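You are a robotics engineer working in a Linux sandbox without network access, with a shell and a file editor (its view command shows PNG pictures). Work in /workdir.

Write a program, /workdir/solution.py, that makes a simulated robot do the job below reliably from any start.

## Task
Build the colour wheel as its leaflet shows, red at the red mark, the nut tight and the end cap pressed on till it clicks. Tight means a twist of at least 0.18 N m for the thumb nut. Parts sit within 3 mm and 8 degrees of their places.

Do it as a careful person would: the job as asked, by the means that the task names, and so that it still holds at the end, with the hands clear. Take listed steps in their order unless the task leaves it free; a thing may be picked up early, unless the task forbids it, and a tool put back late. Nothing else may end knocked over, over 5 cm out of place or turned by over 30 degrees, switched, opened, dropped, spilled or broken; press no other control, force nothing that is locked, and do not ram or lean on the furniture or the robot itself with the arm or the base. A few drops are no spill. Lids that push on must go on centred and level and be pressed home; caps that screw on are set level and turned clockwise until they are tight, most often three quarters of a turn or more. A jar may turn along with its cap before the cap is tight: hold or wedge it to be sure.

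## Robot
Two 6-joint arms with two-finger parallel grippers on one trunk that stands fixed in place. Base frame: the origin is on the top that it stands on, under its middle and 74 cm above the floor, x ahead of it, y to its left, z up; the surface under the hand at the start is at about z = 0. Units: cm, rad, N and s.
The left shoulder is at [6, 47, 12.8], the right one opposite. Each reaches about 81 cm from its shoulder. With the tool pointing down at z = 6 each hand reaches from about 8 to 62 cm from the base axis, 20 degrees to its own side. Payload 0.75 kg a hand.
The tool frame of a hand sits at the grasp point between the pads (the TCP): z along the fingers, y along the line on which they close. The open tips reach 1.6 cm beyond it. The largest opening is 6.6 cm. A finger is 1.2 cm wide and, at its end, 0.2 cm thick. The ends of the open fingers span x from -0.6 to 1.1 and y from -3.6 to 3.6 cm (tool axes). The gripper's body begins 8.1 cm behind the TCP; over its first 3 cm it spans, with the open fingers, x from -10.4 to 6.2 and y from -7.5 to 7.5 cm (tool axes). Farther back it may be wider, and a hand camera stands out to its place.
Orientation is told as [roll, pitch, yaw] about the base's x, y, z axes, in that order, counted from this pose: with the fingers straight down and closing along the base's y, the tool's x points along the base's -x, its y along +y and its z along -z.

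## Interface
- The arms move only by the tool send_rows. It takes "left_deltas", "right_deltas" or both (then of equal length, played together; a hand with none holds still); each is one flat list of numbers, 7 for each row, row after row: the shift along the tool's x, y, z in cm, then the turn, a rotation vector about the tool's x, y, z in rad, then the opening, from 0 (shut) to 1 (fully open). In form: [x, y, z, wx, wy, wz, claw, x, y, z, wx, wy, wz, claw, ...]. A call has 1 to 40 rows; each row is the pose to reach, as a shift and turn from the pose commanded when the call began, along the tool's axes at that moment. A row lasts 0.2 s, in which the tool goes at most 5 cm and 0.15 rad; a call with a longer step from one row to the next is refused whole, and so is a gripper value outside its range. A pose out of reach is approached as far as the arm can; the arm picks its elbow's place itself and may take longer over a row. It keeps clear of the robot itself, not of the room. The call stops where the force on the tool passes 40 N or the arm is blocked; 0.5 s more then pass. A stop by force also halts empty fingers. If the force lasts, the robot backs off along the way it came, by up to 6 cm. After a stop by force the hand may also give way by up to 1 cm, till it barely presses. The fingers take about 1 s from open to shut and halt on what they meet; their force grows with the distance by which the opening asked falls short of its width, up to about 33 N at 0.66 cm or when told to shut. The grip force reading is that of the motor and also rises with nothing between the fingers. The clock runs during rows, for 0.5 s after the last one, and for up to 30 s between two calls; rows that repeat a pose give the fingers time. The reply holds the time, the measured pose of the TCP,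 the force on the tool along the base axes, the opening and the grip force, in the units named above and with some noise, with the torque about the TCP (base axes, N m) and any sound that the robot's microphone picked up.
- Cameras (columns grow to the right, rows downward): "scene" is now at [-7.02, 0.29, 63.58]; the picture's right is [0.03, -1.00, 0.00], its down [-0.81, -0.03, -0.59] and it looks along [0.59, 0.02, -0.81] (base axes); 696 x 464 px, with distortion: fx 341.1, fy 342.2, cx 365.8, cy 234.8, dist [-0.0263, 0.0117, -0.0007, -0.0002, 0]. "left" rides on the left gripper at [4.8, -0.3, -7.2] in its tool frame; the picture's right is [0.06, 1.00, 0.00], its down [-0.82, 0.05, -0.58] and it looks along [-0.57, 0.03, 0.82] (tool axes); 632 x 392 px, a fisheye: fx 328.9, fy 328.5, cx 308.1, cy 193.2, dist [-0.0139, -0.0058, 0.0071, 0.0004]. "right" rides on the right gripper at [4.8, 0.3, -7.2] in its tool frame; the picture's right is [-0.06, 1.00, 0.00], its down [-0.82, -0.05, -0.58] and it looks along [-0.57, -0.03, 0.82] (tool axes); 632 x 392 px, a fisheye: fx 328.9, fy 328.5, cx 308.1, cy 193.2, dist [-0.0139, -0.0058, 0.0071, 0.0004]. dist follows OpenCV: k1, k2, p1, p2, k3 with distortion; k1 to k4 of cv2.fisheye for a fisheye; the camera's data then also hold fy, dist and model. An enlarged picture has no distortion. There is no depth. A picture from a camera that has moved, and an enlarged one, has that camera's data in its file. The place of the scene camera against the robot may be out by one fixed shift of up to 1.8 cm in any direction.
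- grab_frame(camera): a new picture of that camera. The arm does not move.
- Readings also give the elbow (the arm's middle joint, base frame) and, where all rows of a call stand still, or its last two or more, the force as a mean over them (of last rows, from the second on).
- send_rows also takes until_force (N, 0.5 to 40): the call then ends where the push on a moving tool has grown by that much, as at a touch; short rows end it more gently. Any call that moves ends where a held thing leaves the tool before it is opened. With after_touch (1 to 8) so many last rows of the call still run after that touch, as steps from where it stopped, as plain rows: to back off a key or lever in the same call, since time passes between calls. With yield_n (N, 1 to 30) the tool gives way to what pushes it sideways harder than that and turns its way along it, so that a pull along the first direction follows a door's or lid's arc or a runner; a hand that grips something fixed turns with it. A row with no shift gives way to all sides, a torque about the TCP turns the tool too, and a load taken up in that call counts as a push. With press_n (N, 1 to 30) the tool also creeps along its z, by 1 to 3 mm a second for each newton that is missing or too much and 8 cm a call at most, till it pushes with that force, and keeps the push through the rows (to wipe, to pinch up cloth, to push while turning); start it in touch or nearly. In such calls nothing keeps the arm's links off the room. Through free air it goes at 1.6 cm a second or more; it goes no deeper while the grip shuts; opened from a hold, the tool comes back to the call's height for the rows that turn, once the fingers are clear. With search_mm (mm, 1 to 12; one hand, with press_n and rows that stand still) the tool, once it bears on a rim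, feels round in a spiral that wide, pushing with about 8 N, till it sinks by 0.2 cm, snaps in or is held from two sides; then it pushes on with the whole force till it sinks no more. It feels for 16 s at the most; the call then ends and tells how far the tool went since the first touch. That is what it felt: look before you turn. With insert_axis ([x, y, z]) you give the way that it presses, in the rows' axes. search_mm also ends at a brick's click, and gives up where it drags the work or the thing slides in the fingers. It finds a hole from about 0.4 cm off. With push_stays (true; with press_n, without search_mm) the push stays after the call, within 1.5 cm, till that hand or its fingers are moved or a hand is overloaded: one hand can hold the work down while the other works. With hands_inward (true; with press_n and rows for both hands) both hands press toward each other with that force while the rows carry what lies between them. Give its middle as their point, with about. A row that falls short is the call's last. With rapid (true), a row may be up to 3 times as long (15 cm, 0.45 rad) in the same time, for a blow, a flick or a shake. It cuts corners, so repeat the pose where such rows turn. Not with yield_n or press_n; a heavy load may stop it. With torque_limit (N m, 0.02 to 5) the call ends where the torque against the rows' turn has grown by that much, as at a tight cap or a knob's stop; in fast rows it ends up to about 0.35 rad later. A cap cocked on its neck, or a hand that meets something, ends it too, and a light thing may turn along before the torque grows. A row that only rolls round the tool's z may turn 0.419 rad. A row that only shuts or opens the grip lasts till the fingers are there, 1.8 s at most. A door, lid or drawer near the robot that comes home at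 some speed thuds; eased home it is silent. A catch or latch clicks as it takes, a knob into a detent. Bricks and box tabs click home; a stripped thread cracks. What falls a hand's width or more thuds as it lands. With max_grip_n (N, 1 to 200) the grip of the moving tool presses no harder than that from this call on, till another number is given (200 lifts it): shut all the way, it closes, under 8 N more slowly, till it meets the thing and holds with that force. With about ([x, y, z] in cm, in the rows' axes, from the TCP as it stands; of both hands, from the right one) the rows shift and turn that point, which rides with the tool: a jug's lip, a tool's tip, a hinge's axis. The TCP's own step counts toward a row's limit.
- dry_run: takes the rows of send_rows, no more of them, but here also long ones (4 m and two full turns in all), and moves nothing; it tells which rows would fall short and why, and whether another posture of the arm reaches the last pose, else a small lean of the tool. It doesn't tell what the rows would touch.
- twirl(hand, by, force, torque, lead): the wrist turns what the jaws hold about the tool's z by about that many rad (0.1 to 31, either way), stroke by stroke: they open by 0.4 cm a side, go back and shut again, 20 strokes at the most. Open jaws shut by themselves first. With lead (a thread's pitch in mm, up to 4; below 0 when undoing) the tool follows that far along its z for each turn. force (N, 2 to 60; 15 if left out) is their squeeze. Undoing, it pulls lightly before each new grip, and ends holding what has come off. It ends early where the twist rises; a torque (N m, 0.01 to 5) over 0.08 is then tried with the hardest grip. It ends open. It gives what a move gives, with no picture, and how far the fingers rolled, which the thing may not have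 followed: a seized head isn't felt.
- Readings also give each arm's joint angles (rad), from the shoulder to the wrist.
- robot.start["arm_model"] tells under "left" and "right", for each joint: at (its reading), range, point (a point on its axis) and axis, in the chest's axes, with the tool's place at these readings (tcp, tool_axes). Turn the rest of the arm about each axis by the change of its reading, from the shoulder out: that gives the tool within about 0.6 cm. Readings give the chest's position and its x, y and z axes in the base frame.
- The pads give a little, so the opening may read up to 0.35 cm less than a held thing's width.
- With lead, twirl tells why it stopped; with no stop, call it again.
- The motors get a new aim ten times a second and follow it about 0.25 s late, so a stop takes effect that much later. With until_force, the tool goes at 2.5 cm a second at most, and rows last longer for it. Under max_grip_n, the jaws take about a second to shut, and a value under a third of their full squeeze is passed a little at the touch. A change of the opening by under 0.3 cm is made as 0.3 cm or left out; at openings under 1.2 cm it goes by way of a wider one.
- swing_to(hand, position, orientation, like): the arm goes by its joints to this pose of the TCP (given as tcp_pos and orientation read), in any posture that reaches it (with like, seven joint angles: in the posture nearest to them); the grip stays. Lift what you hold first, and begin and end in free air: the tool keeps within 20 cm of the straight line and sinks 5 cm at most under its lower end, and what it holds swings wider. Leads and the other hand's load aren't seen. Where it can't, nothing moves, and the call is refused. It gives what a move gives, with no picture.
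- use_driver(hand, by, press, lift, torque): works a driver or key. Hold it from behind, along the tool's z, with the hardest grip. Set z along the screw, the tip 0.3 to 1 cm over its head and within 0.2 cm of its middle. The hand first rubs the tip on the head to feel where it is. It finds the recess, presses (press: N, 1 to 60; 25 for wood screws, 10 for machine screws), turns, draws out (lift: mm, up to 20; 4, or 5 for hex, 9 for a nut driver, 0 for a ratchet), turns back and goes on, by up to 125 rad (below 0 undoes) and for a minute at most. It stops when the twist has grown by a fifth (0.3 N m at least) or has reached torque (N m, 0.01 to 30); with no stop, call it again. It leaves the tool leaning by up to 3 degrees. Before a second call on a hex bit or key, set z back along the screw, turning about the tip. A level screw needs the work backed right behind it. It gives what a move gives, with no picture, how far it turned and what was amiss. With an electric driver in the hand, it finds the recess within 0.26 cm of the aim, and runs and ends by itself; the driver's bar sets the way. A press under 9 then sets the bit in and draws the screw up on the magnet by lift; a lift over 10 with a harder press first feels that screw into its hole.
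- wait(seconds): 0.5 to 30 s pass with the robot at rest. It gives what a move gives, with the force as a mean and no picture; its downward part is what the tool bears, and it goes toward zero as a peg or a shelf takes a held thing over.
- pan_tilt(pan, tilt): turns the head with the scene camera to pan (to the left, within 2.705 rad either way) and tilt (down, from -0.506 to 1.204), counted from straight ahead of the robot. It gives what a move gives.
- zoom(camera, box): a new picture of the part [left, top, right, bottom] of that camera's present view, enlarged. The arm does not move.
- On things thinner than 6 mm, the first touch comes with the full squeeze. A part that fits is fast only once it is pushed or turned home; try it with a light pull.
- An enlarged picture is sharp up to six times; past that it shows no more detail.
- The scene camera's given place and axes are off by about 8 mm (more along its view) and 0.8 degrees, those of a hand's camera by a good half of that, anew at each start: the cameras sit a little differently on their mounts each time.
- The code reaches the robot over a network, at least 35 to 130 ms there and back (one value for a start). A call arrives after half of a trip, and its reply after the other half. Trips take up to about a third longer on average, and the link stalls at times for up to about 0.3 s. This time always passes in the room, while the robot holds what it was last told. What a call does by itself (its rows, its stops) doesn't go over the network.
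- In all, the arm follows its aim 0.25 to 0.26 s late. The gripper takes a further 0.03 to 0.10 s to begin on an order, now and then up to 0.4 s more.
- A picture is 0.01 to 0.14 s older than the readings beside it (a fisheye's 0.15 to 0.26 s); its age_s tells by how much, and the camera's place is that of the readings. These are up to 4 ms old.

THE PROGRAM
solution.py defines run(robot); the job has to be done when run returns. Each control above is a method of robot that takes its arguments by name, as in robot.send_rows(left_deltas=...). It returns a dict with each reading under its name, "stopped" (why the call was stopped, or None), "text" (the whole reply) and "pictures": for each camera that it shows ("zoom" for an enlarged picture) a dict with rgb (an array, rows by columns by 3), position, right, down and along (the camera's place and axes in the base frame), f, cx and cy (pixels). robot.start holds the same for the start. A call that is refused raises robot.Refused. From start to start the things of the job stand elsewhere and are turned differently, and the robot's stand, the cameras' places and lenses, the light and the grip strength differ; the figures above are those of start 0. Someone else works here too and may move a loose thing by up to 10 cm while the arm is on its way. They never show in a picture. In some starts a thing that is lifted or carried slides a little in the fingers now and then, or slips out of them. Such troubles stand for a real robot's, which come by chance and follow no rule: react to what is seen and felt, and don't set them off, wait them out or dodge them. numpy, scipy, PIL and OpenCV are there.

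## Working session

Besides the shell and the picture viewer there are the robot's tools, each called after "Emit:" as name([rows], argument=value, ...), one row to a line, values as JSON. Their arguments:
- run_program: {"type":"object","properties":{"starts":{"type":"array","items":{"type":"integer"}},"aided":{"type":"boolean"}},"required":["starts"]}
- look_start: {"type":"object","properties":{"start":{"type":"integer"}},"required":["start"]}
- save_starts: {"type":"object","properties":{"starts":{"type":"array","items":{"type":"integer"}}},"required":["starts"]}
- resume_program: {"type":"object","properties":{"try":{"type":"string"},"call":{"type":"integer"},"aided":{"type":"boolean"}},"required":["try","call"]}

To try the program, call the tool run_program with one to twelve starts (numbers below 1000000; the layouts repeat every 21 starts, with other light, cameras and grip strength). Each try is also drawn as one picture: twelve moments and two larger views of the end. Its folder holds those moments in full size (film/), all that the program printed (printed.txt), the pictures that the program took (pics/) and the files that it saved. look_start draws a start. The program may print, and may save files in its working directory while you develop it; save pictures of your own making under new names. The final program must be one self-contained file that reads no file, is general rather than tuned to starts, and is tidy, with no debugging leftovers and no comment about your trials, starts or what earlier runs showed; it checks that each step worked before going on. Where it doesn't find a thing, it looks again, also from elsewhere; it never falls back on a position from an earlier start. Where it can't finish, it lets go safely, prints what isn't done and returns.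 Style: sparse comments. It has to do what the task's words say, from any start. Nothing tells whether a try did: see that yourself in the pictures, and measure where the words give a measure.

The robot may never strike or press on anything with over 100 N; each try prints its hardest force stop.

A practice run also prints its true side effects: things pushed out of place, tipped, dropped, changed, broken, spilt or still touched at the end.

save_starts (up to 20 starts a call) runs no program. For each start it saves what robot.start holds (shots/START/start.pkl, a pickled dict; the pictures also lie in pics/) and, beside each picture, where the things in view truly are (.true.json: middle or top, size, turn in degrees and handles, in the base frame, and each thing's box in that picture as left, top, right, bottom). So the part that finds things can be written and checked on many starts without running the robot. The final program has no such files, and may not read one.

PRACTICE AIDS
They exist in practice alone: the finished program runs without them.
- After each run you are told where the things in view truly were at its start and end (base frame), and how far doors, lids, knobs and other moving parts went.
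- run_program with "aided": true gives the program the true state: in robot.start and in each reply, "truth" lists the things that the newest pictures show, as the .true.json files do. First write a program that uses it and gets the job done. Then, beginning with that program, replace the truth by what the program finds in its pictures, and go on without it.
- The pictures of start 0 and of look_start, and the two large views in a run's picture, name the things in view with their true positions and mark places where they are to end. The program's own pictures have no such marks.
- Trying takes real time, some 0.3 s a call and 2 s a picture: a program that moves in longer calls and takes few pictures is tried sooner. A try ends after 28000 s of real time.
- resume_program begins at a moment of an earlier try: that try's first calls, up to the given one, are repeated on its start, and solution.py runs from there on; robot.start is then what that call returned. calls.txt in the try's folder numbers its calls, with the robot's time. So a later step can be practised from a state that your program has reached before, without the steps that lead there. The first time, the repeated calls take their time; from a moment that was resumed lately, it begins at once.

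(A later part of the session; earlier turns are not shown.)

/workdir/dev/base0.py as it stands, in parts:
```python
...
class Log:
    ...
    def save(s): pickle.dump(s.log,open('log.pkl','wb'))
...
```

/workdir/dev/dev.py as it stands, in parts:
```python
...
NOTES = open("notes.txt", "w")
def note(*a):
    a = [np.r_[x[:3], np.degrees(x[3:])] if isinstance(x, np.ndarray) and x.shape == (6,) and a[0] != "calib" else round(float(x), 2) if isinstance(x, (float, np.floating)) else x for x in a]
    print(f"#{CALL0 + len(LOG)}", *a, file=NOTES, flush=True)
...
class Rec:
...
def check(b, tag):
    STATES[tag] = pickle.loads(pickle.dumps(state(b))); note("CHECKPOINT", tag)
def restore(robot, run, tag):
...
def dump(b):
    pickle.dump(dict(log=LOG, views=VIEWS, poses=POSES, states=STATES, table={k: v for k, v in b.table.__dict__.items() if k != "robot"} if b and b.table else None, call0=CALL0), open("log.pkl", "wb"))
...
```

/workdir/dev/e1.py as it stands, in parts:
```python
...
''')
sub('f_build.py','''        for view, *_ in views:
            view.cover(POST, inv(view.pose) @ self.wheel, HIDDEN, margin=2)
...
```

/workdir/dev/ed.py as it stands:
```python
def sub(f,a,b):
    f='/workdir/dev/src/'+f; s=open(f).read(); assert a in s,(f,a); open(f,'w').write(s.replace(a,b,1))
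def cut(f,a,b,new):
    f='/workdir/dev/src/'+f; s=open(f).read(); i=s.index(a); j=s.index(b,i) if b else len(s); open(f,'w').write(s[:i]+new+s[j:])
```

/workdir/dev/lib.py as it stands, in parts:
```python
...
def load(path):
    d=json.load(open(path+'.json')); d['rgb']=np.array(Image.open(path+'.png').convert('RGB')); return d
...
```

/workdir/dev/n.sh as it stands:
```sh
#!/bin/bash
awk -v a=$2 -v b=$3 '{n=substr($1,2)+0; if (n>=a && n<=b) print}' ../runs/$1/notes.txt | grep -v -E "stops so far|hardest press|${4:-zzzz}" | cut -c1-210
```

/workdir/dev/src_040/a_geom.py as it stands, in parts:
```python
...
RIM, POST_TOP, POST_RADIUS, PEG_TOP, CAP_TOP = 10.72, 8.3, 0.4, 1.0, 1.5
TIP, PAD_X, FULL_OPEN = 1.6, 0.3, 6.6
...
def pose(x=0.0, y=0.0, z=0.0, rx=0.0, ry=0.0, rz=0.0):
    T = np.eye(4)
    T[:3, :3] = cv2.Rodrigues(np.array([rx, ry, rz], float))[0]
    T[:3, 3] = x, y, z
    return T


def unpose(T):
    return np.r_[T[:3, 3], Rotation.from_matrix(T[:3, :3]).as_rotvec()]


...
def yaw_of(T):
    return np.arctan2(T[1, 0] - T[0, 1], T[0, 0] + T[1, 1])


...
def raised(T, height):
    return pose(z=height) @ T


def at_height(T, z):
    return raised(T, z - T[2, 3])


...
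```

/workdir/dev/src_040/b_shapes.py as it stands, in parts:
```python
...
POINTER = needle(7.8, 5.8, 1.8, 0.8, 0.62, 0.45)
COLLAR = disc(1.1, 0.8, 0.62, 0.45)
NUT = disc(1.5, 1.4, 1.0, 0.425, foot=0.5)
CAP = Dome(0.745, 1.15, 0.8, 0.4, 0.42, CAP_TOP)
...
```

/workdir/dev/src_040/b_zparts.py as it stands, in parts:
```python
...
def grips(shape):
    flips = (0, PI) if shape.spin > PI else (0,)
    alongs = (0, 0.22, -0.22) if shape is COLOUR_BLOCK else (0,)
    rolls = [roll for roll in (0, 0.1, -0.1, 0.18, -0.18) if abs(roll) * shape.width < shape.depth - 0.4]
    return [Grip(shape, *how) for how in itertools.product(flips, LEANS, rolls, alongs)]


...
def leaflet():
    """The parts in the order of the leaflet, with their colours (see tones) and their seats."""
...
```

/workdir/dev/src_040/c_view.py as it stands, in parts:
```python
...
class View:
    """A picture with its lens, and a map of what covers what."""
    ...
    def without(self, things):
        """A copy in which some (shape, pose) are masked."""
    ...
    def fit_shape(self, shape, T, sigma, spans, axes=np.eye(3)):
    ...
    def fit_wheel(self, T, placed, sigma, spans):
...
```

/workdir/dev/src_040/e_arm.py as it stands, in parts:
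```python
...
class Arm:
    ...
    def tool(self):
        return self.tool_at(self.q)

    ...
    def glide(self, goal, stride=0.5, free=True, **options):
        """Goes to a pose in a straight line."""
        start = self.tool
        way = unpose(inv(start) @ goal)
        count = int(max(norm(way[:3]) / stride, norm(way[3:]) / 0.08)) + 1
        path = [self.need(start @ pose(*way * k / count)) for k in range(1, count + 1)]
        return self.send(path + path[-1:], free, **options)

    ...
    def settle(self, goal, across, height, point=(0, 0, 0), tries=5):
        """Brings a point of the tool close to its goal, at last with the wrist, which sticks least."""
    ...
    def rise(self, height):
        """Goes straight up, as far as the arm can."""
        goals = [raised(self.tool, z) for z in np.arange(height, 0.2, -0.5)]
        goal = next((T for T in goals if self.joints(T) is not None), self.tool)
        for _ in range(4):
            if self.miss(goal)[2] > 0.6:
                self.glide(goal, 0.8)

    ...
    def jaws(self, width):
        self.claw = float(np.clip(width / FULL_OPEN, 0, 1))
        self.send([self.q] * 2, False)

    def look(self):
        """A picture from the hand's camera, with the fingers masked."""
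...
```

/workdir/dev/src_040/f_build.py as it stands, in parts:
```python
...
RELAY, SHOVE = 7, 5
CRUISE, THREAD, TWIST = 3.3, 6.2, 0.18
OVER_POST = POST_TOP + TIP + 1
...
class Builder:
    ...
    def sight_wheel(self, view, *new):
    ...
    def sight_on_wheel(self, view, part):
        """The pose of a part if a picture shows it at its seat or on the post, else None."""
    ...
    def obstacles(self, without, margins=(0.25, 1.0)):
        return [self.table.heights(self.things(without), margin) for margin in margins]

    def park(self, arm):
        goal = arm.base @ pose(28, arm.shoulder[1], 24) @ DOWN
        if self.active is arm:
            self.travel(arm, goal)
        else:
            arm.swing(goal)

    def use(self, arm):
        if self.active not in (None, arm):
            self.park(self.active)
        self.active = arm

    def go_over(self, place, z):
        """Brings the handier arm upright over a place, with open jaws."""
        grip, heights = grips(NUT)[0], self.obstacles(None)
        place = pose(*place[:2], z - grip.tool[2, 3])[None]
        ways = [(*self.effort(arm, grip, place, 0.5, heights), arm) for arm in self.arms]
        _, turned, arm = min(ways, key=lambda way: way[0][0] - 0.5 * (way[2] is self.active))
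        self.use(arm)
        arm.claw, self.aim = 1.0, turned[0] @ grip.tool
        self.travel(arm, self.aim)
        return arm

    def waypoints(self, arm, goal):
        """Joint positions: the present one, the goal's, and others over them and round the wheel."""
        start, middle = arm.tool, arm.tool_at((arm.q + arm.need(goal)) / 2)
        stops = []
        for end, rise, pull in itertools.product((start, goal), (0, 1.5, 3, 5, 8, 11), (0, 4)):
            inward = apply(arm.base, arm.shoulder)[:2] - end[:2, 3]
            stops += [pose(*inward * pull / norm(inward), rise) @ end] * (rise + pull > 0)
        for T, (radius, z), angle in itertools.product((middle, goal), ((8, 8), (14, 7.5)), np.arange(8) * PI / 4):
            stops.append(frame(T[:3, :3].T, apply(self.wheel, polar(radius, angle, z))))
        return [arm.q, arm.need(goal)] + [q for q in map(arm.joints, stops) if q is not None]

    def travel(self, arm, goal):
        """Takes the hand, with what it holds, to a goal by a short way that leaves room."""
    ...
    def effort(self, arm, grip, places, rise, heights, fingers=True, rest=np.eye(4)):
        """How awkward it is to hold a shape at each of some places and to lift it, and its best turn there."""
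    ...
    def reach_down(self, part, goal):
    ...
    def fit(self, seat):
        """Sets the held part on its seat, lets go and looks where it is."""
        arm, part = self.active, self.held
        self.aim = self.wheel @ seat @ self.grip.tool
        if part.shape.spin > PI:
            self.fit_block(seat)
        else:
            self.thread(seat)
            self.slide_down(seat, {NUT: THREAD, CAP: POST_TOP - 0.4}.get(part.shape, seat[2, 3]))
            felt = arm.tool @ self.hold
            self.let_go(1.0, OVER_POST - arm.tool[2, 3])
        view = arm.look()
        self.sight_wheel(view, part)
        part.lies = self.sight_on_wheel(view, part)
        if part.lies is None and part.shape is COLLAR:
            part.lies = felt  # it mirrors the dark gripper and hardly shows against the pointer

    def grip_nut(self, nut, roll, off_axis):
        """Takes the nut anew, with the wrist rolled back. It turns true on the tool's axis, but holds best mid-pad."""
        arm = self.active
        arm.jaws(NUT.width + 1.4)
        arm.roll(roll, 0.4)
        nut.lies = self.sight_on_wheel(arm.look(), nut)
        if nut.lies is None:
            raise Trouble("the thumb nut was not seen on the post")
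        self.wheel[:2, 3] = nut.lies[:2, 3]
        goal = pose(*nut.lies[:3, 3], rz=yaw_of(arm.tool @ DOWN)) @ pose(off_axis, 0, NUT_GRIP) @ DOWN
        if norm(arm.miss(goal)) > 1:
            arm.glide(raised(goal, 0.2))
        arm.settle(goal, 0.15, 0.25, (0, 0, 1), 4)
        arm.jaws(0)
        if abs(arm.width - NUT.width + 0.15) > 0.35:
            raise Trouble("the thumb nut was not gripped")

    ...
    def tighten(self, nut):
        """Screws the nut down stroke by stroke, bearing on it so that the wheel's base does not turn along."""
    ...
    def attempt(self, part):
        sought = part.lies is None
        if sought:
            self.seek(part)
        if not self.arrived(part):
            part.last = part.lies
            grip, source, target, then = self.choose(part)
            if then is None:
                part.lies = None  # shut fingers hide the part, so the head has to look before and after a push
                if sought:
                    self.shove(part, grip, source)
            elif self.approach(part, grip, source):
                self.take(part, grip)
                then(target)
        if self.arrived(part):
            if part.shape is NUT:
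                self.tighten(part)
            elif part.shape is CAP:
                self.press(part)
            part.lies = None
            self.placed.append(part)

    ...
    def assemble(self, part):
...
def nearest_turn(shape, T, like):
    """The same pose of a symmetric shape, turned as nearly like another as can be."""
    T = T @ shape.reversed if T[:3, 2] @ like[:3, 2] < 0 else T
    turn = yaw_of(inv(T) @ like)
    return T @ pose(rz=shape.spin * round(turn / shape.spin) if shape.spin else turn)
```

View /tmp/a.png

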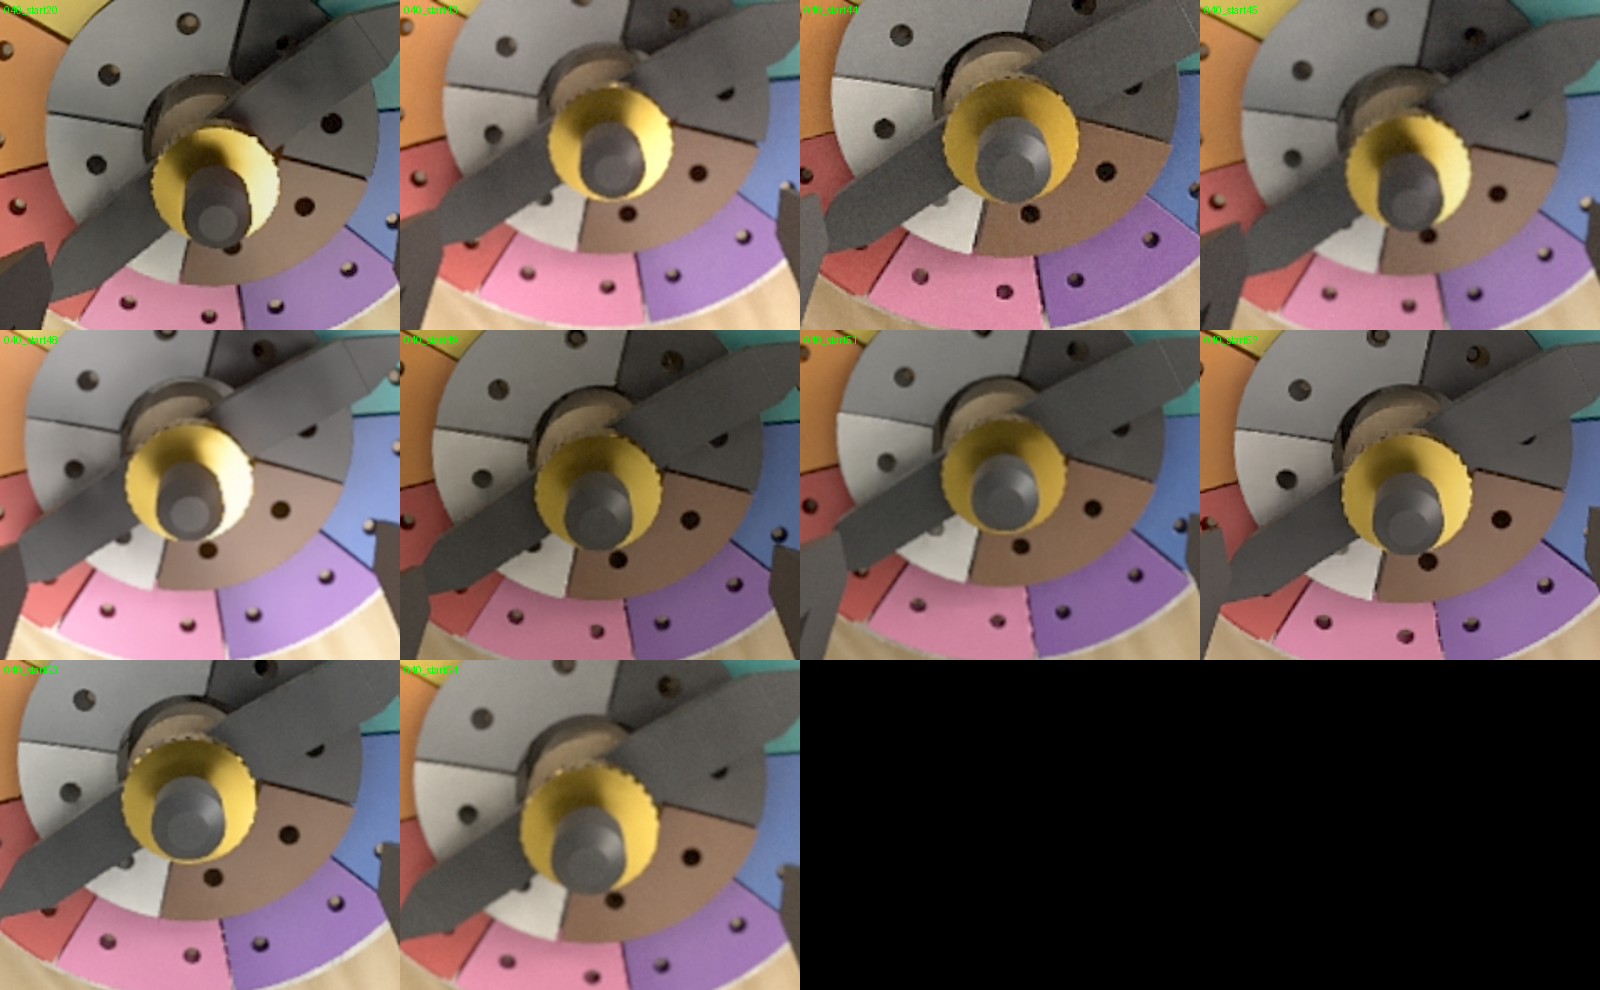

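```bash
cd /workdir/dev; ls ../runs/040_start20/pics/*.png | xargs -n1 basename | sort -n | tail -48 | tr '\n' ' '; cat > mt.py <<'E'
import sys,glob,os
from PIL import Image, ImageDraw
d=sys.argv[1]; a,b=int(sys.argv[2]),int(sys.argv[3]); W,H=316,196
fs=[f for f in sorted(glob.glob('/workdir/runs/'+d+'/pics/*.png'),key=lambda f:int(os.path.basename(f).split('_')[0])) if a<=int(os.path.basename(f).split('_')[0])<=b]
o=Image.new('RGB',(W*5,H*(-(-len(fs)//5))))
for k,f in enumerate(fs):
    im=Image.open(f).convert('RGB').resize((W,H),Image.BICUBIC).point(lambda v:int(255*(v/255)**0.7))
    ImageDraw.Draw(im).text((4,4),os.path.basename(f),fill=(0,255,0)); o.paste(im,(k%5*W,k//5*H))
o.save('/tmp/a.png')
E
python mt.py 040_start20 520 770
```

```text
477_left.png 479_left.png 487_left.png 496_left.png 504_left.png 511_left.png 516_left.png 519_left.png 525_right.png 527_right.png 536_right.png 541_right.png 545_right.png 548_right.png 552_right.png 554_right.png 563_right.png 571_right.png 576_right.png 584_right.png 586_right.png 596_right.png 601_right.png 604_right.png 607_right.png 611_right.png 613_right.png 621_right.png 627_right.png 629_right.png 632_right.png 637_right.png 647_right.png 660_right.png 671_right.png 680_right.png 690_right.png 699_right.png 710_right.png 723_left.png 725_left.png 732_left.png 741_left.png 746_left.png 747_left.png 750_left.png 756_right.png 766_right.png 
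```

View /tmp/a.png

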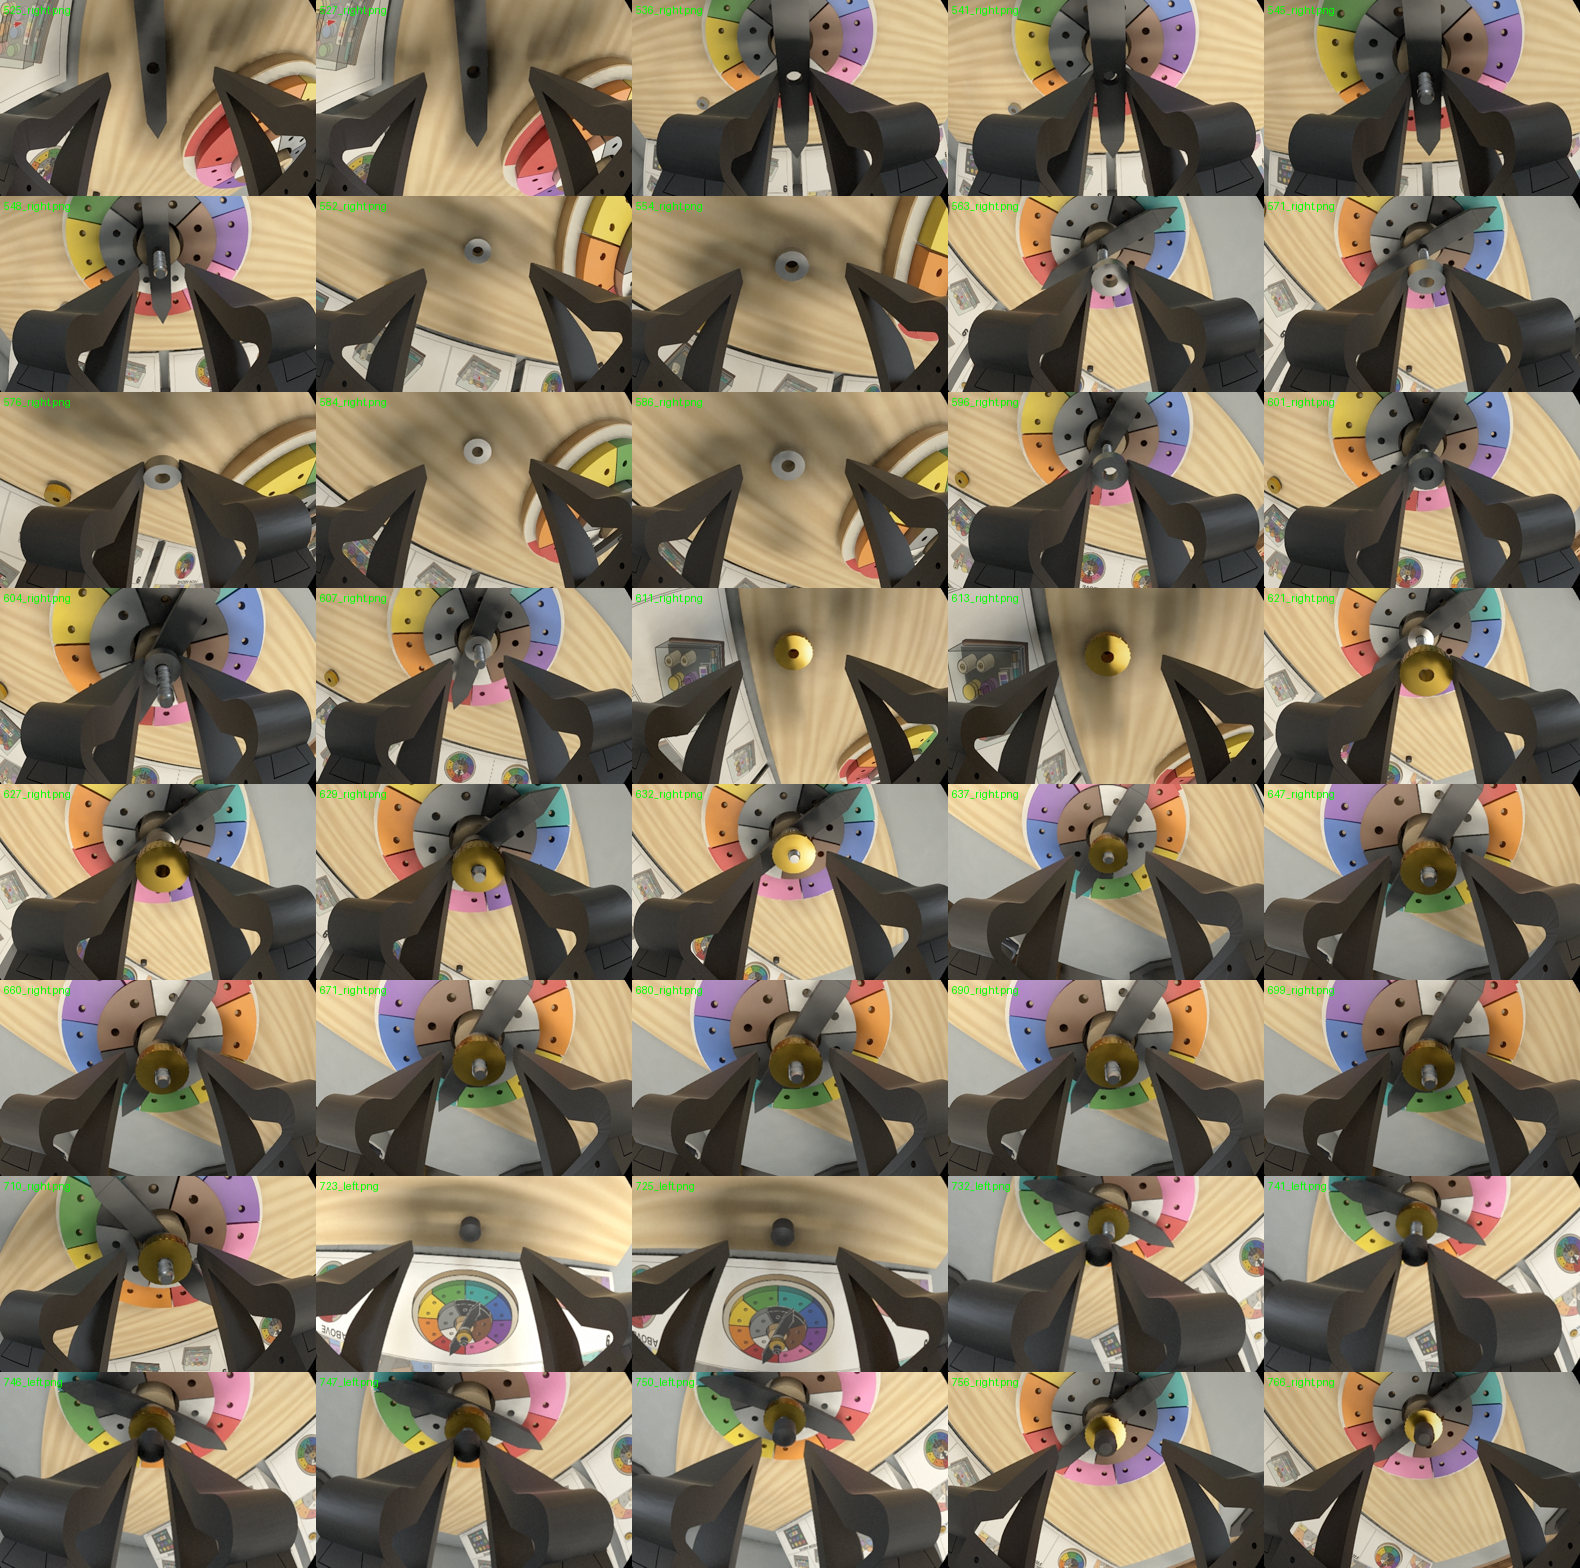

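```bash
cd /workdir/dev; export OMP_NUM_THREADS=1 OPENBLAS_NUM_THREADS=1; cat > /tmp/t.py <<'E'
import sys; sys.path.insert(0,'/workdir/dev')
from lib import *
P=leaflet(); fitted=[(p.shape,p.seat) for p in P[:13]]; ptr=P[13]
for n,w in (('548_right',2.8),('563_right',2.1),('571_right',2.1),('596_right',2.1),('601_right',2.1),('604_right',2.1),('607_right',3.2),('621_right',2.9),('632_right',4),('637_right',4.4),('699_right',4.4),('710_right',4.4),('756_right',6.6),('766_right',6.6)):
    v=View(load('/workdir/runs/040_start20/pics/'+n))
    g=inv(v.stated)@pose(32.0,-4.8,2.7)
    best=None
    for dx,dy in itertools.product((-1,0,1),(-1,0,1)):
        T,s,c=v.fit_wheel(g@pose(dx,dy),fitted+[(ptr.shape,ptr.seat)],(1,1,0.7,0.05,0.05,0.06),(45,22,11,5,3,2))
        if best is None or c>best[2]: best=T,s,c
    T,s,c=best
    r=max((v.fit_shape(POINTER,T@ptr.seat@pose(rz=a),(0.05,0.05,0.1,0.01,0.01,0.08),(24,12,6,3,2)) for a in (0,.1,-.1)),key=lambda r:r[2])
    u=unpose(inv(T@ptr.seat)@r[0]); print(n,round(s,2),c,u[:3].round(2),np.degrees(u[3:]).round(1),round(r[1],2))
E
python /tmp/t.py; grep -h "on wheel pointer" ../runs/0[23]*/notes.txt | awk '{print}' | cut -c1-110 | tail -50
```

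```text
548_right 0.71 351 [-0.04 -0.03 -0.07] [0.1 0.3 0.3] 0.82
563_right 0.6 280 [-0.03  0.01 -0.1 ] [ 0.  -0.1  0.4] 0.67
571_right 0.39 186 [ 0.01  0.   -0.02] [ 0.1  0.1 -3.6] 0.51
596_right 0.78 365 [-0.04 -0.02 -0.03] [-0.  -0.1  0.8] 0.56
601_right 0.42 196 [0.02 0.08 0.16] [-0.3  0.1 -0.6] 0.57
604_right 0.33 147 [0.01 0.03 0.14] [-0.2  0.  -1.8] 0.41
607_right 0.77 364 [-0.02 -0.05 -0.06] [-0.1  0.3  8.1] 0.72
621_right 0.4 186 [ 0.04 -0.01 -0.03] [-0.  -0.1  5.7] 0.48
632_right 0.39 179 [-0.01 -0.03 -0.06] [0.1 0.  6.1] 0.37
637_right 0.79 401 [ 0.05 -0.06 -0.07] [ 0.1 -0.2  8. ] 0.64
699_right 0.35 150 [ 0.    0.02 -0.04] [-0.1 -0.1 -5.4] 0.35
710_right 0.73 332 [-0.02 -0.07 -0.04] [-0.   0.1  8.1] 0.54
756_right 0.8 357 [ 0.04 -0.03 -0.09] [ 0.1 -0.1  7.9] 0.63
766_right 0.86 382 [ 0.   -0.03 -0.11] [0.1 0.1 8. ] 0.65
#495 on wheel pointer [-0.21 -0.01 -0.11 -0.35 -0.12 66.34] 0.4 0.28
#495 on wheel pointer [ -0.21  -0.03  -0.02   0.67   0.11 -73.68] 0.22 0.28
#495 on wheel pointer [-0.24  0.13 -0.09 -0.48 -0.19 72.04] 0.33 0.27
#495 on wheel pointer [ -0.14   0.08  -0.01   0.25  -0.11 -84.8 ] 0.22 0.24
#495 on wheel pointer [-0.27 -0.01 -0.08  0.12  0.29 79.49] 0.25 0.24
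#540 on wheel pointer [-0.21  0.04 -0.11 -0.05 -1.21 -0.15] 0.91 0.85
#520 on wheel pointer [ 0.11  0.01 -0.04 -0.   -0.55  0.95] 0.88 0.77
#666 on wheel pointer [-0.09 -0.   -0.1  -0.01  0.43  0.14] 0.87 0.79
#471 on wheel pointer [-0.09  0.03 -0.1  -0.01 -0.2   0.17] 0.95 0.8
#545 on wheel pointer [-0.02 -0.01 -0.11  0.05  0.89 -0.19] 0.96 0.96
#512 on wheel pointer [-0.05 -0.05 -0.04  0.09  0.51  0.65] 0.93 0.97
#541 on wheel pointer [ 0.13 -0.02 -0.05  0.06 -0.24 -0.11] 0.88 0.9
#421 on wheel pointer [-0.06  0.03 -0.06 -0.06  0.8   1.27] 0.9 0.91
#554 on wheel pointer [-0.07 -0.03 -0.06  0.04  0.84  0.14] 0.83 0.77
#554 on wheel pointer [-0.08 -0.02 -0.07  0.12  0.7   0.11] 0.86 0.77
#520 on wheel pointer [-0.13  0.01 -0.07 -0.    0.15 -0.14] 0.88 0.68
#520 on wheel pointer [-0.16  0.01 -0.06  0.02 -0.05 -0.18] 0.88 0.67
#520 on wheel pointer [-0.14  0.01 -0.07 -0.03  0.04 -0.12] 0.87 0.67
#520 on wheel pointer [ -0.11  -0.13  -0.13   0.34  -0.47 -22.77] 0.39 0.21
#520 on wheel pointer [-0.05  0.26 -0.03 -0.18  0.01 25.41] 0.52 0.29
#520 on wheel pointer [  0.19   0.16   0.15  -0.58   0.83 -39.04] 0.47 0.13
#520 on wheel pointer [ 0.09 -0.15  0.15 -0.05  0.31 40.05] 0.52 0.32
#520 on wheel pointer [ -0.03  -0.11  -0.03   0.47   0.19 -54.25] 0.38 0.11
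#520 on wheel pointer [-0.1   0.04  0.01 -0.47  0.73 55.67] 0.31 0.38
#520 on wheel pointer [ -0.2   -0.1    0.04  -0.05  -0.11 -67.69] 0.34 0.12
#520 on wheel pointer [ 0.13 -0.15  0.1  -0.46 -0.03 62.25] 0.37 0.34
#520 on wheel pointer [ -0.01   0.03   0.03  -0.33   0.36 -71.57] 0.27 0.11
#520 on wheel pointer [ 0.04  0.04  0.05  0.03 -0.48 71.64] 0.41 0.33
#520 on wheel pointer [ -0.31   0.03  -0.2    0.87   1.09 -86.79] 0.29 0.21
#520 on wheel pointer [-0.2   0.03 -0.1  -0.45 -0.17 79.18] 0.38 0.27
#513 on wheel pointer [-0.03  0.   -0.06 -0.03  0.83 -0.07] 0.99 0.91
#480 on wheel pointer [-0.04 -0.01 -0.08 -0.01  0.55  0.27] 0.85 0.79
#450 on wheel pointer [-0.04  0.01 -0.07  0.01  0.46  0.05] 0.97 0.99
#481 on wheel pointer [-0.05  0.   -0.06 -0.    0.3  -0.11] 0.91 0.89
#562 on wheel pointer [-0.04  0.02 -0.1  -0.07  0.86  0.04] 0.91 0.56
#562 on wheel pointer [-0.09 -0.19 -0.01 -0.14 -0.2  -9.88] 0.26 0.39
#562 on wheel pointer [-0.05  0.01 -0.09 -0.18  0.85  0.07] 0.91 0.56
#562 on wheel pointer [ -0.01  -0.18   0.05   0.05  -0.25 -20.5 ] 0.44 0.38
#562 on wheel pointer [-0.    0.1   0.07  0.19 -0.35 24.9 ] 0.3 0.23
#562 on wheel pointer [ -0.06  -0.15  -0.03   0.33  -0.28 -30.2 ] 0.44 0.29
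#562 on wheel pointer [-0.07  0.23 -0.01 -0.2   0.03 32.24] 0.27 0.25
#562 on wheel pointer [  0.    -0.    -0.02   0.05  -0.1  -51.26] 0.36 0.21
#562 on wheel pointer [-0.13 -0.15 -0.08  0.09 -0.51 51.68] 0.37 0.2
#562 on wheel pointer [ -0.16   0.02   0.05   0.46   0.68 -61.09] 0.31 0.17
#562 on wheel pointer [ 0.    0.09 -0.06  0.16 -0.56 63.34] 0.39 0.28
#562 on wheel pointer [ -0.35   0.02  -0.13   0.    -0.37 -75.79] 0.43 0.24
#562 on wheel pointer [-0.28 -0.    0.04  0.05 -0.01 69.62] 0.26 0.26
#562 on wheel pointer [ -0.09   0.07  -0.01  -0.11  -0.36 -84.33] 0.24 0.21
#562 on wheel pointer [-0.05 -0.18  0.   -0.44  0.41 82.06] 0.28 0.23
#527 on wheel pointer [-0.03 -0.07 -0.07  0.12  0.89 -0.3 ] 0.93 0.85
```

```bash
cd /workdir/dev; export OMP_NUM_THREADS=1 OPENBLAS_NUM_THREADS=1; cat > /tmp/e.py <<'E'
from ed import *
cut('f_build.py','    def go_over(self, place, z):','    def waypoints(', '''    def go_to(self, grip, place):
        """Brings the handier arm, with open jaws, to where it would hold a shape at a place."""
        heights = self.obstacles(None)
        ways = [(*self.effort(arm, grip, place[None], 0.5, heights), arm) for arm in self.arms]
        _, turned, arm = min(ways, key=lambda way: way[0][0] - 0.5 * (way[2] is self.active))
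        self.use(arm)
        arm.claw, self.aim = 1.0, turned[0] @ grip.tool
        self.travel(arm, self.aim)
        return arm

    def go_over(self, place, z):
        grip = grips(NUT)[0]
        return self.go_to(grip, pose(*place[:2], z - grip.tool[2, 3]))

''')
sub('f_build.py','''{NUT: THREAD, CAP: POST_TOP - 0.4}.get(part.shape, seat[2, 3]))
            felt = arm.tool @ self.hold
''','''LET_GO.get(part.shape, seat[2, 3]))
            felt = at_height(arm.tool @ self.hold, max(seat[2, 3], self.height - 0.3))
''')
sub('f_build.py','CRUISE, THREAD, TWIST = 3.3, 6.2, 0.18','CRUISE, TWIST = 3.3, 0.18\nLET_GO = {COLLAR: 4.95, NUT: 6.2, CAP: POST_TOP - 0.4}')
sub('f_build.py','''    def grip_nut(self''','''    def straighten(self, nut):
        """Turns the pointer back to the red mark if it has been nudged, before the nut clamps it."""
        pointer, grip = next(part for part in self.placed if part.shape is POINTER), copy.copy(grips(POINTER)[0])
        grip.tool = pose(-4.5) @ grip.tool
        for _ in range(3):
            view = self.go_over(self.wheel[:2, 3], OVER_POST).look().without([(NUT, nut.lies)])
            self.sight_wheel(view)
            seat, lies = self.wheel @ pointer.seat, self.sight_on_wheel(view, pointer)
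            turn = 0 if lies is None else yaw_of(inv(seat) @ nearest_turn(POINTER, lies, seat))
            note("pointer", np.degrees(turn), lies is None)
            if abs(turn) < 0.065:
                return
            arm = self.go_to(grip, seat @ pose(z=4, rz=turn))
            hold = inv(seat) @ raised(self.aim, -4)
            self.reach_down(pointer, seat @ hold)
            arm.jaws(POINTER.width + 0.5)
            for share in np.linspace(0, 1, int(abs(turn) / 0.15) + 2)[1:]:
                arm.glide(seat @ pose(rz=-turn * share) @ hold, 0.3)
            arm.settle(seat @ pose(rz=-turn) @ hold, 0.08, 0.25, (PAD_X, 0, TIP), 3)
            arm.jaws(0)
            arm.jaws(grip.opening)
            arm.rise(OVER_POST - arm.tool[2, 3])

    def grip_nut(self''')
sub('f_build.py','''            if part.shape is NUT:
                self.tighten(part)''','''            if part.shape is NUT:
                self.straighten(part)
                self.tighten(part)''')
E
PYTHONPATH=$PYTHONPATH:. python /tmp/e.py; grep -n THREAD src/*; cat x2.py; grep CHECKPOINT ../runs/039_start58/notes.txt | tail -5
```

```text
def run(robot):
    global CALL0
    b = restore(Rec(robot), "032_start37", 15); CALL0 = 1157
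    for a in b.arms: a.read(robot.start); a.slack = 0 * a.slack; a.claw = 1.0; a.snapped = False
    b.active = b.arms[0]; p = b.parts[16]
    try:
        b.press(p)
    except Exception:
        traceback.print_exc(file=NOTES)
    dump(b); NOTES.flush()
#497 CHECKPOINT 12
#527 CHECKPOINT 13
#573 CHECKPOINT 14
#687 CHECKPOINT 15
#765 CHECKPOINT 16
```

```bash
cd /workdir/dev; export OMP_NUM_THREADS=1 OPENBLAS_NUM_THREADS=1; cat > /tmp/e.py <<'E'
from ed import *
sub('f_build.py','felt = at_height(arm.tool @ self.hold, max(seat[2, 3], self.height - 0.3))','felt = arm.tool @ self.hold')
E
PYTHONPATH=$PYTHONPATH:. python /tmp/e.py; cat > x2.py <<'E'
def run(robot):
    b = restore(Rec(robot), "039_start58", 13)
    try:
        b.assemble(b.parts[14]); check(b, 14)
        p = b.parts[13]; seat = p.seat
        p.seat = seat @ pose(rz=0.6); b.straighten(b.parts[15]); p.seat = seat
        note("NOW THE NUT")
        b.assemble(b.parts[15]); check(b, 15)
        b.assemble(b.parts[16])
        b.park(b.active)
    except Exception:
        traceback.print_exc(file=NOTES)
    dump(b); NOTES.flush()
E
./build.sh x2.py; sed -n 525,529p ../runs/039_start58/calls.txt
```

```text
525 877.4 s send_rows
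526 879.7 s send_rows
527 880.0 s grab_frame
528 883.3 s dry_run
529 888.0 s send_rows
```

Emit:
resume_program(try="039_start58", call=527)

```text
start 58: the program ran to its end; ended at 1326 s after 256 calls; force stops 0; side effects: none; picture: runs/041_start58/film.png
truly, at the start (base frame, cm): red colour block middle [13.0, -9.2, 0.8], turned -173.0 degrees; orange colour block middle [34.4, -43.5, 1.7], turned -7.0 degrees; yellow colour block middle [19.5, 11.9, 1.4], turned 158.0 degrees; green colour block middle [49.2, 25.0, 1.7], turned 89.0 degrees; teal colour block middle [33.5, -28.7, 1.7], turned -82.0 degrees; blue colour block middle [20.0, 24.2, 1.5], turned 97.0 degrees; purple colour block middle [14.5, -21.7, 0.8], turned -156.0 degrees; pink colour block middle [33.5, 31.3, 1.7], turned -95.0 degrees; white shade block middle [41.9, 17.3, 2.3], turned -96.0 degrees; grey shade block middle [48.2, -45.9, 2.3], turned -146.0 degrees; black shade block middle [45.5, 37.2, 2.3], turned 179.0 degrees; brown shade block middle [41.9, -26.7, 2.3], turned -83.0 degrees; wooden hub middle [47.8, 13.1, 2.8], turned -177.0 degrees; pointer middle [49.2, -4.7, 1.3], turned -87.0 degrees; steel collar middle [43.0, 10.0, 1.3], turned 43.0 degrees; thumb nut middle [49.7, -22.1, 1.6], turned 96.0 degrees
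truly, at the end (base frame, cm): red colour block middle [39.6, -5.0, 3.5], turned -91.0 degrees; orange colour block middle [37.4, -10.1, 3.5], turned -135.0 degrees; yellow colour block middle [32.2, -12.2, 3.5], turned 179.0 degrees; green colour block middle [27.2, -10.0, 3.5], turned 134.0 degrees; teal colour block middle [25.1, -4.8, 3.5], turned 89.0 degrees; blue colour block middle [27.3, 0.2, 3.5], turned 44.0 degrees; purple colour block middle [32.4, 2.3, 3.5], turned 0.0 degrees; pink colour block middle [37.6, 0.1, 3.5], turned -46.0 degrees; white shade block middle [35.8, -5.0, 4.1], turned -91.0 degrees; grey shade block middle [32.3, -8.4, 4.1], turned -180.0 degrees; black shade block middle [28.9, -4.9, 4.1], turned 90.0 degrees; brown shade block middle [32.4, -1.5, 4.1], turned 0.0 degrees; wooden hub middle [32.4, -4.9, 4.6], turned 119.0 degrees; pointer middle [32.4, -4.9, 6.9], turned 177.0 degrees; steel collar middle [32.4, -4.9, 7.7], turned 128.0 degrees; thumb nut middle [32.4, -5.0, 8.8], turned 35.0 degrees
```

```bash
cd /workdir/dev; ./n.sh 041_start58 527 690 "miss|way" | cut -c1-150 | head -120
```

```text
#530 plan collar 15.34 left [0.3  0.   1.78 0.   0.   0.  ] [ 10.78  14.71  -1.79   0.08  -0.06 -60.2 ] [ -8.   10.   -1.8   0.    0.  -60. ] set_down
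#533 found collar 0.91 [ 10.83  14.74  -1.83   0.11  -0.07 -60.55]
#535 close [ 10.82  14.76  -1.81   0.17  -0.04 -60.18] 0.99 0.9
#540 at grip [ 0.01  0.05  0.09  0.    0.1  -0.24] 0.2
#541 width 2.02 33.1
#545 hold [-0.04 -0.06 -0.    0.23  0.44 -0.  ] 0.93 57
#547 set down [-0.03 -0.01  0.01 -0.17 -0.29  0.15] 8.1
#552 plan collar 5.17 right [0.3  0.   1.78 0.   0.   0.  ] [ -8.03  10.02  -1.8   -0.33  -0.09 -29.85] [ 0.   0.   4.6 -0.   0.  60. ] fit 37.04
#555 found collar 0.89 [ -8.06  10.02  -1.8   -0.08   0.21 -29.95]
#557 close [ -8.08  10.02  -1.77  -0.04   0.31 -29.81] 0.95 0.85
#561 at grip [ 0.01 -0.01  0.17  0.22 -0.43  0.22] 7.5
#562 width 2.0 33.4
#566 hold [ 0.14  0.01  0.02 -0.21 -0.01  0.  ] 0.93 55
#566 wheel [ 0.19 -0.36 -0.05 -0.02 -0.1   0.06] 0.88 237
#570 aimed [-0.02 -0.02  8.66 -0.13 -0.39 -0.22]
#571 in [-0.04 -0.1   7.83 -0.31 -0.41  0.1 ] [-0.1, 1.0, 2.5]
#572 hold [ 0.02  0.02 -0.03 -0.22 -0.2   0.  ] 0.85 50
#572 wheel [ 0.18 -0.32 -0.05  0.01 -0.1   0.1 ] 0.87 232
#573 slid [-0.08  0.06  5.5  -0.05 -0.09  0.26] [0.7, 2.0, 1.8]
#574 slid [-0.04  0.09  4.63 -0.01 -0.03  0.14] [0.5, 2.0, 6.8]
#575 wheel [ 0.16 -0.33 -0.04  0.02 -0.05  0.13] 0.84 188
#578 wheel [ 0.21 -0.36 -0.04  0.01 -0.08  0.02] 0.85 282
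#578 on wheel collar [ 0.01 -0.07  0.18  0.14  0.06  0.29] 0.95 0.92
#578 CHECKPOINT 14
#581 wheel [ 0.18 -0.36 -0.03 -0.01 -0.12  0.08] 0.83 311
#581 on wheel pointer [ 0.01 -0.33 -0.02  0.2  -0.01 -3.32] 0.27 0.34
#581 on wheel pointer [ -0.08  -0.18  -0.12   0.08   0.59 -10.05] 0.25 0.39
#581 on wheel pointer [ 0.05 -0.22  0.    0.39 -0.01 12.58] 0.22 0.24
#581 on wheel pointer [  0.02  -0.04  -0.22  -0.06   1.04 -35.76] 0.79 0.96
#581 pointer -35.76 False
#586 at grip [-0.03  0.03  0.02 -0.08 -0.05 -0.09] 2.3
#601 wheel [ 0.19 -0.33 -0.05 -0.   -0.1   0.06] 0.88 326
#601 on wheel pointer [-0.04 -0.07 -0.11  0.19  0.26 -0.68] 0.85 0.97
#601 pointer -0.68 False
#601 NOW THE NUT
#602 plan thumb nut 3.13 right [0.3 0.  2.  0.  0.  0. ] [ 17.49 -17.4   -1.78  -0.    -0.11  90.51] [-0.   0.   5.4  0.   0.  60. ] fit 31.63
#605 found thumb nut 0.65 [ 17.47 -17.4   -1.75   0.1    0.05  90.36]
#607 close [ 17.48 -17.4   -1.79   0.12   0.32  90.53] 0.98 0.86
#611 at grip [ 0.04 -0.05 -0.01  0.08  0.03 -0.12] 3.5
#612 width 2.89 33.1
#616 hold [ 0.02  0.02  0.13 -0.16  0.15  0.  ] 0.92 58
#616 wheel [ 0.18 -0.36 -0.04 -0.02 -0.13  0.08] 0.85 224
#619 aimed [ 0.   -0.02  8.64  0.22 -0.42 -0.45]
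#620 in [-0.05 -0.    7.88  0.32 -0.53 -0.47] [-0.2, 1.6, 2.8]
#621 hold [-0.01  0.   -0.   -0.18  0.3  -0.  ] 0.95 60
#621 wheel [ 0.18 -0.34 -0.04 -0.05 -0.12  0.09] 0.8 219
#622 slid [ 0.06 -0.06  6.18 -0.03 -0.16 -0.34] [-0.6, 1.8, 5.9]
#623 wheel [ 0.2  -0.34 -0.05 -0.07 -0.13  0.11] 0.77 202
#626 wheel [ 0.22 -0.33 -0.03 -0.09 -0.15  0.07] 0.8 266
#626 on wheel thumb nut [ 0.02 -0.03  0.81  0.11 -0.23 -0.03] 0.85 0.8
#629 wheel [ 0.2  -0.35 -0.06 -0.07 -0.15  0.06] 0.8 293
#629 on wheel pointer [ 0.03 -0.11 -0.09  0.23  0.07 -5.03] 0.17 0.39
#629 on wheel pointer [ -0.09  -0.23  -0.02   0.1    0.66 -16.66] 0.23 0.37
#629 on wheel pointer [-0.02 -0.03 -0.03 -0.08  0.46  8.23] 0.21 0.46
#629 on wheel pointer [ -0.16  -0.11  -0.11   0.24   0.99 -27.32] 0.25 0.26
#629 on wheel pointer [ 0.01 -0.09 -0.11  0.2   0.18 33.61] 0.87 0.92
#629 pointer 33.61 False
#634 at grip [ 0.06 -0.02  0.06  0.11  0.32  0.03] 1.2
#648 wheel [ 0.17 -0.35 -0.07 -0.09 -0.13  0.08] 0.84 304
#648 on wheel pointer [ 0.07  0.08 -0.17  0.06  0.59 -2.51] 0.71 0.9
#648 on wheel pointer [ 0.08  0.08 -0.14  0.24  0.33 -2.59] 0.67 0.9
#648 on wheel pointer [ 0.05 -0.24 -0.08  0.22  0.1  10.33] 0.21 0.51
#648 on wheel pointer [ -0.15  -0.15   0.     0.19   0.69 -27.89] 0.28 0.4
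#648 on wheel pointer [ 0.01 -0.17 -0.11 -0.19  0.65 23.95] 0.36 0.37
#648 on wheel pointer [ -0.09  -0.02  -0.11   0.21   0.42 -34.84] 0.23 0.33
#648 on wheel pointer [ 0.19 -0.25 -0.01  0.21 -0.12 31.45] 0.29 0.26
#648 on wheel pointer [ -0.06  -0.07  -0.    -0.01  -0.01 -49.76] 0.14 0.29
#648 on wheel pointer [-0.01  0.04  0.01 -0.02 -0.1  56.57] 0.25 0.19
#648 on wheel pointer [ -0.16  -0.05  -0.09   0.27   0.17 -61.84] 0.15 0.21
#648 on wheel pointer [ 0.17 -0.07  0.13  0.47 -0.34 60.89] 0.33 0.22
#648 on wheel pointer [  0.08   0.02   0.03  -0.24  -0.12 -71.96] 0.21 0.2
#648 on wheel pointer [-0.26  0.08 -0.01 -0.06  0.15 74.82] 0.24 0.23
#648 on wheel pointer [  0.     0.02  -0.02   0.36   0.03 -84.53] 0.17 0.2
#648 on wheel pointer [-0.2   0.03 -0.04 -0.16  0.2  90.53] 0.2 0.21
#648 pointer -2.51 False
#653 on wheel thumb nut [-0.02  0.01  0.85  0.34  0.16 -0.01] 0.83 0.82
#657 bear [1.6, 1.4, 10.4] [   0.07   -0.12    8.08    0.06    0.17 -138.76]
#659 stroke 0.16 2.67 [0.6, -1.6, 7.2] [ 0.02 -0.14  7.94]
#664 on wheel thumb nut [ 0.01 -0.03  0.71  0.12 -0.12 -0.  ] 0.9 0.76
#668 bear [-3.7, -6.2, 7.7] [   0.02   -0.2     8.09   -0.28    0.2  -139.03]
#670 stroke 0.14 2.67 [-1.4, -1.8, 7.3] [ 0.03 -0.19  7.95]
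#675 on wheel thumb nut [ 0.01  0.02  0.6   0.04 -0.27  0.01] 0.8 0.8
#675 on wheel thumb nut [ 0.01  0.03  0.61  0.14 -0.32  0.01] 0.8 0.79
#678 bear [1.8, 0.8, 9.1] [   0.03   -0.2     7.77   -0.87    0.69 -139.61]
#680 stroke 0.12 2.67 [-1.8, -2.4, 3.8] [ 0.06 -0.21  7.56]
#685 on wheel thumb nut [-0.   -0.02  0.52  0.12 -0.05  0.01] 0.87 0.82
#689 bear [1.9, 1.4, 8.9] [   0.05   -0.17    7.92    0.24    0.22 -139.36]
```

```bash
cd /workdir/dev; sed -i 's/LET_GO = {COLLAR: 4.95/LET_GO = {COLLAR: 5.0/' src/f_build.py; ./build.sh x1.py; rm -rf src_042; cp -r src src_042; df -h /workdir | tail -1
```

```text
/dev/vda        252G  4.8G   77G   6% /
```

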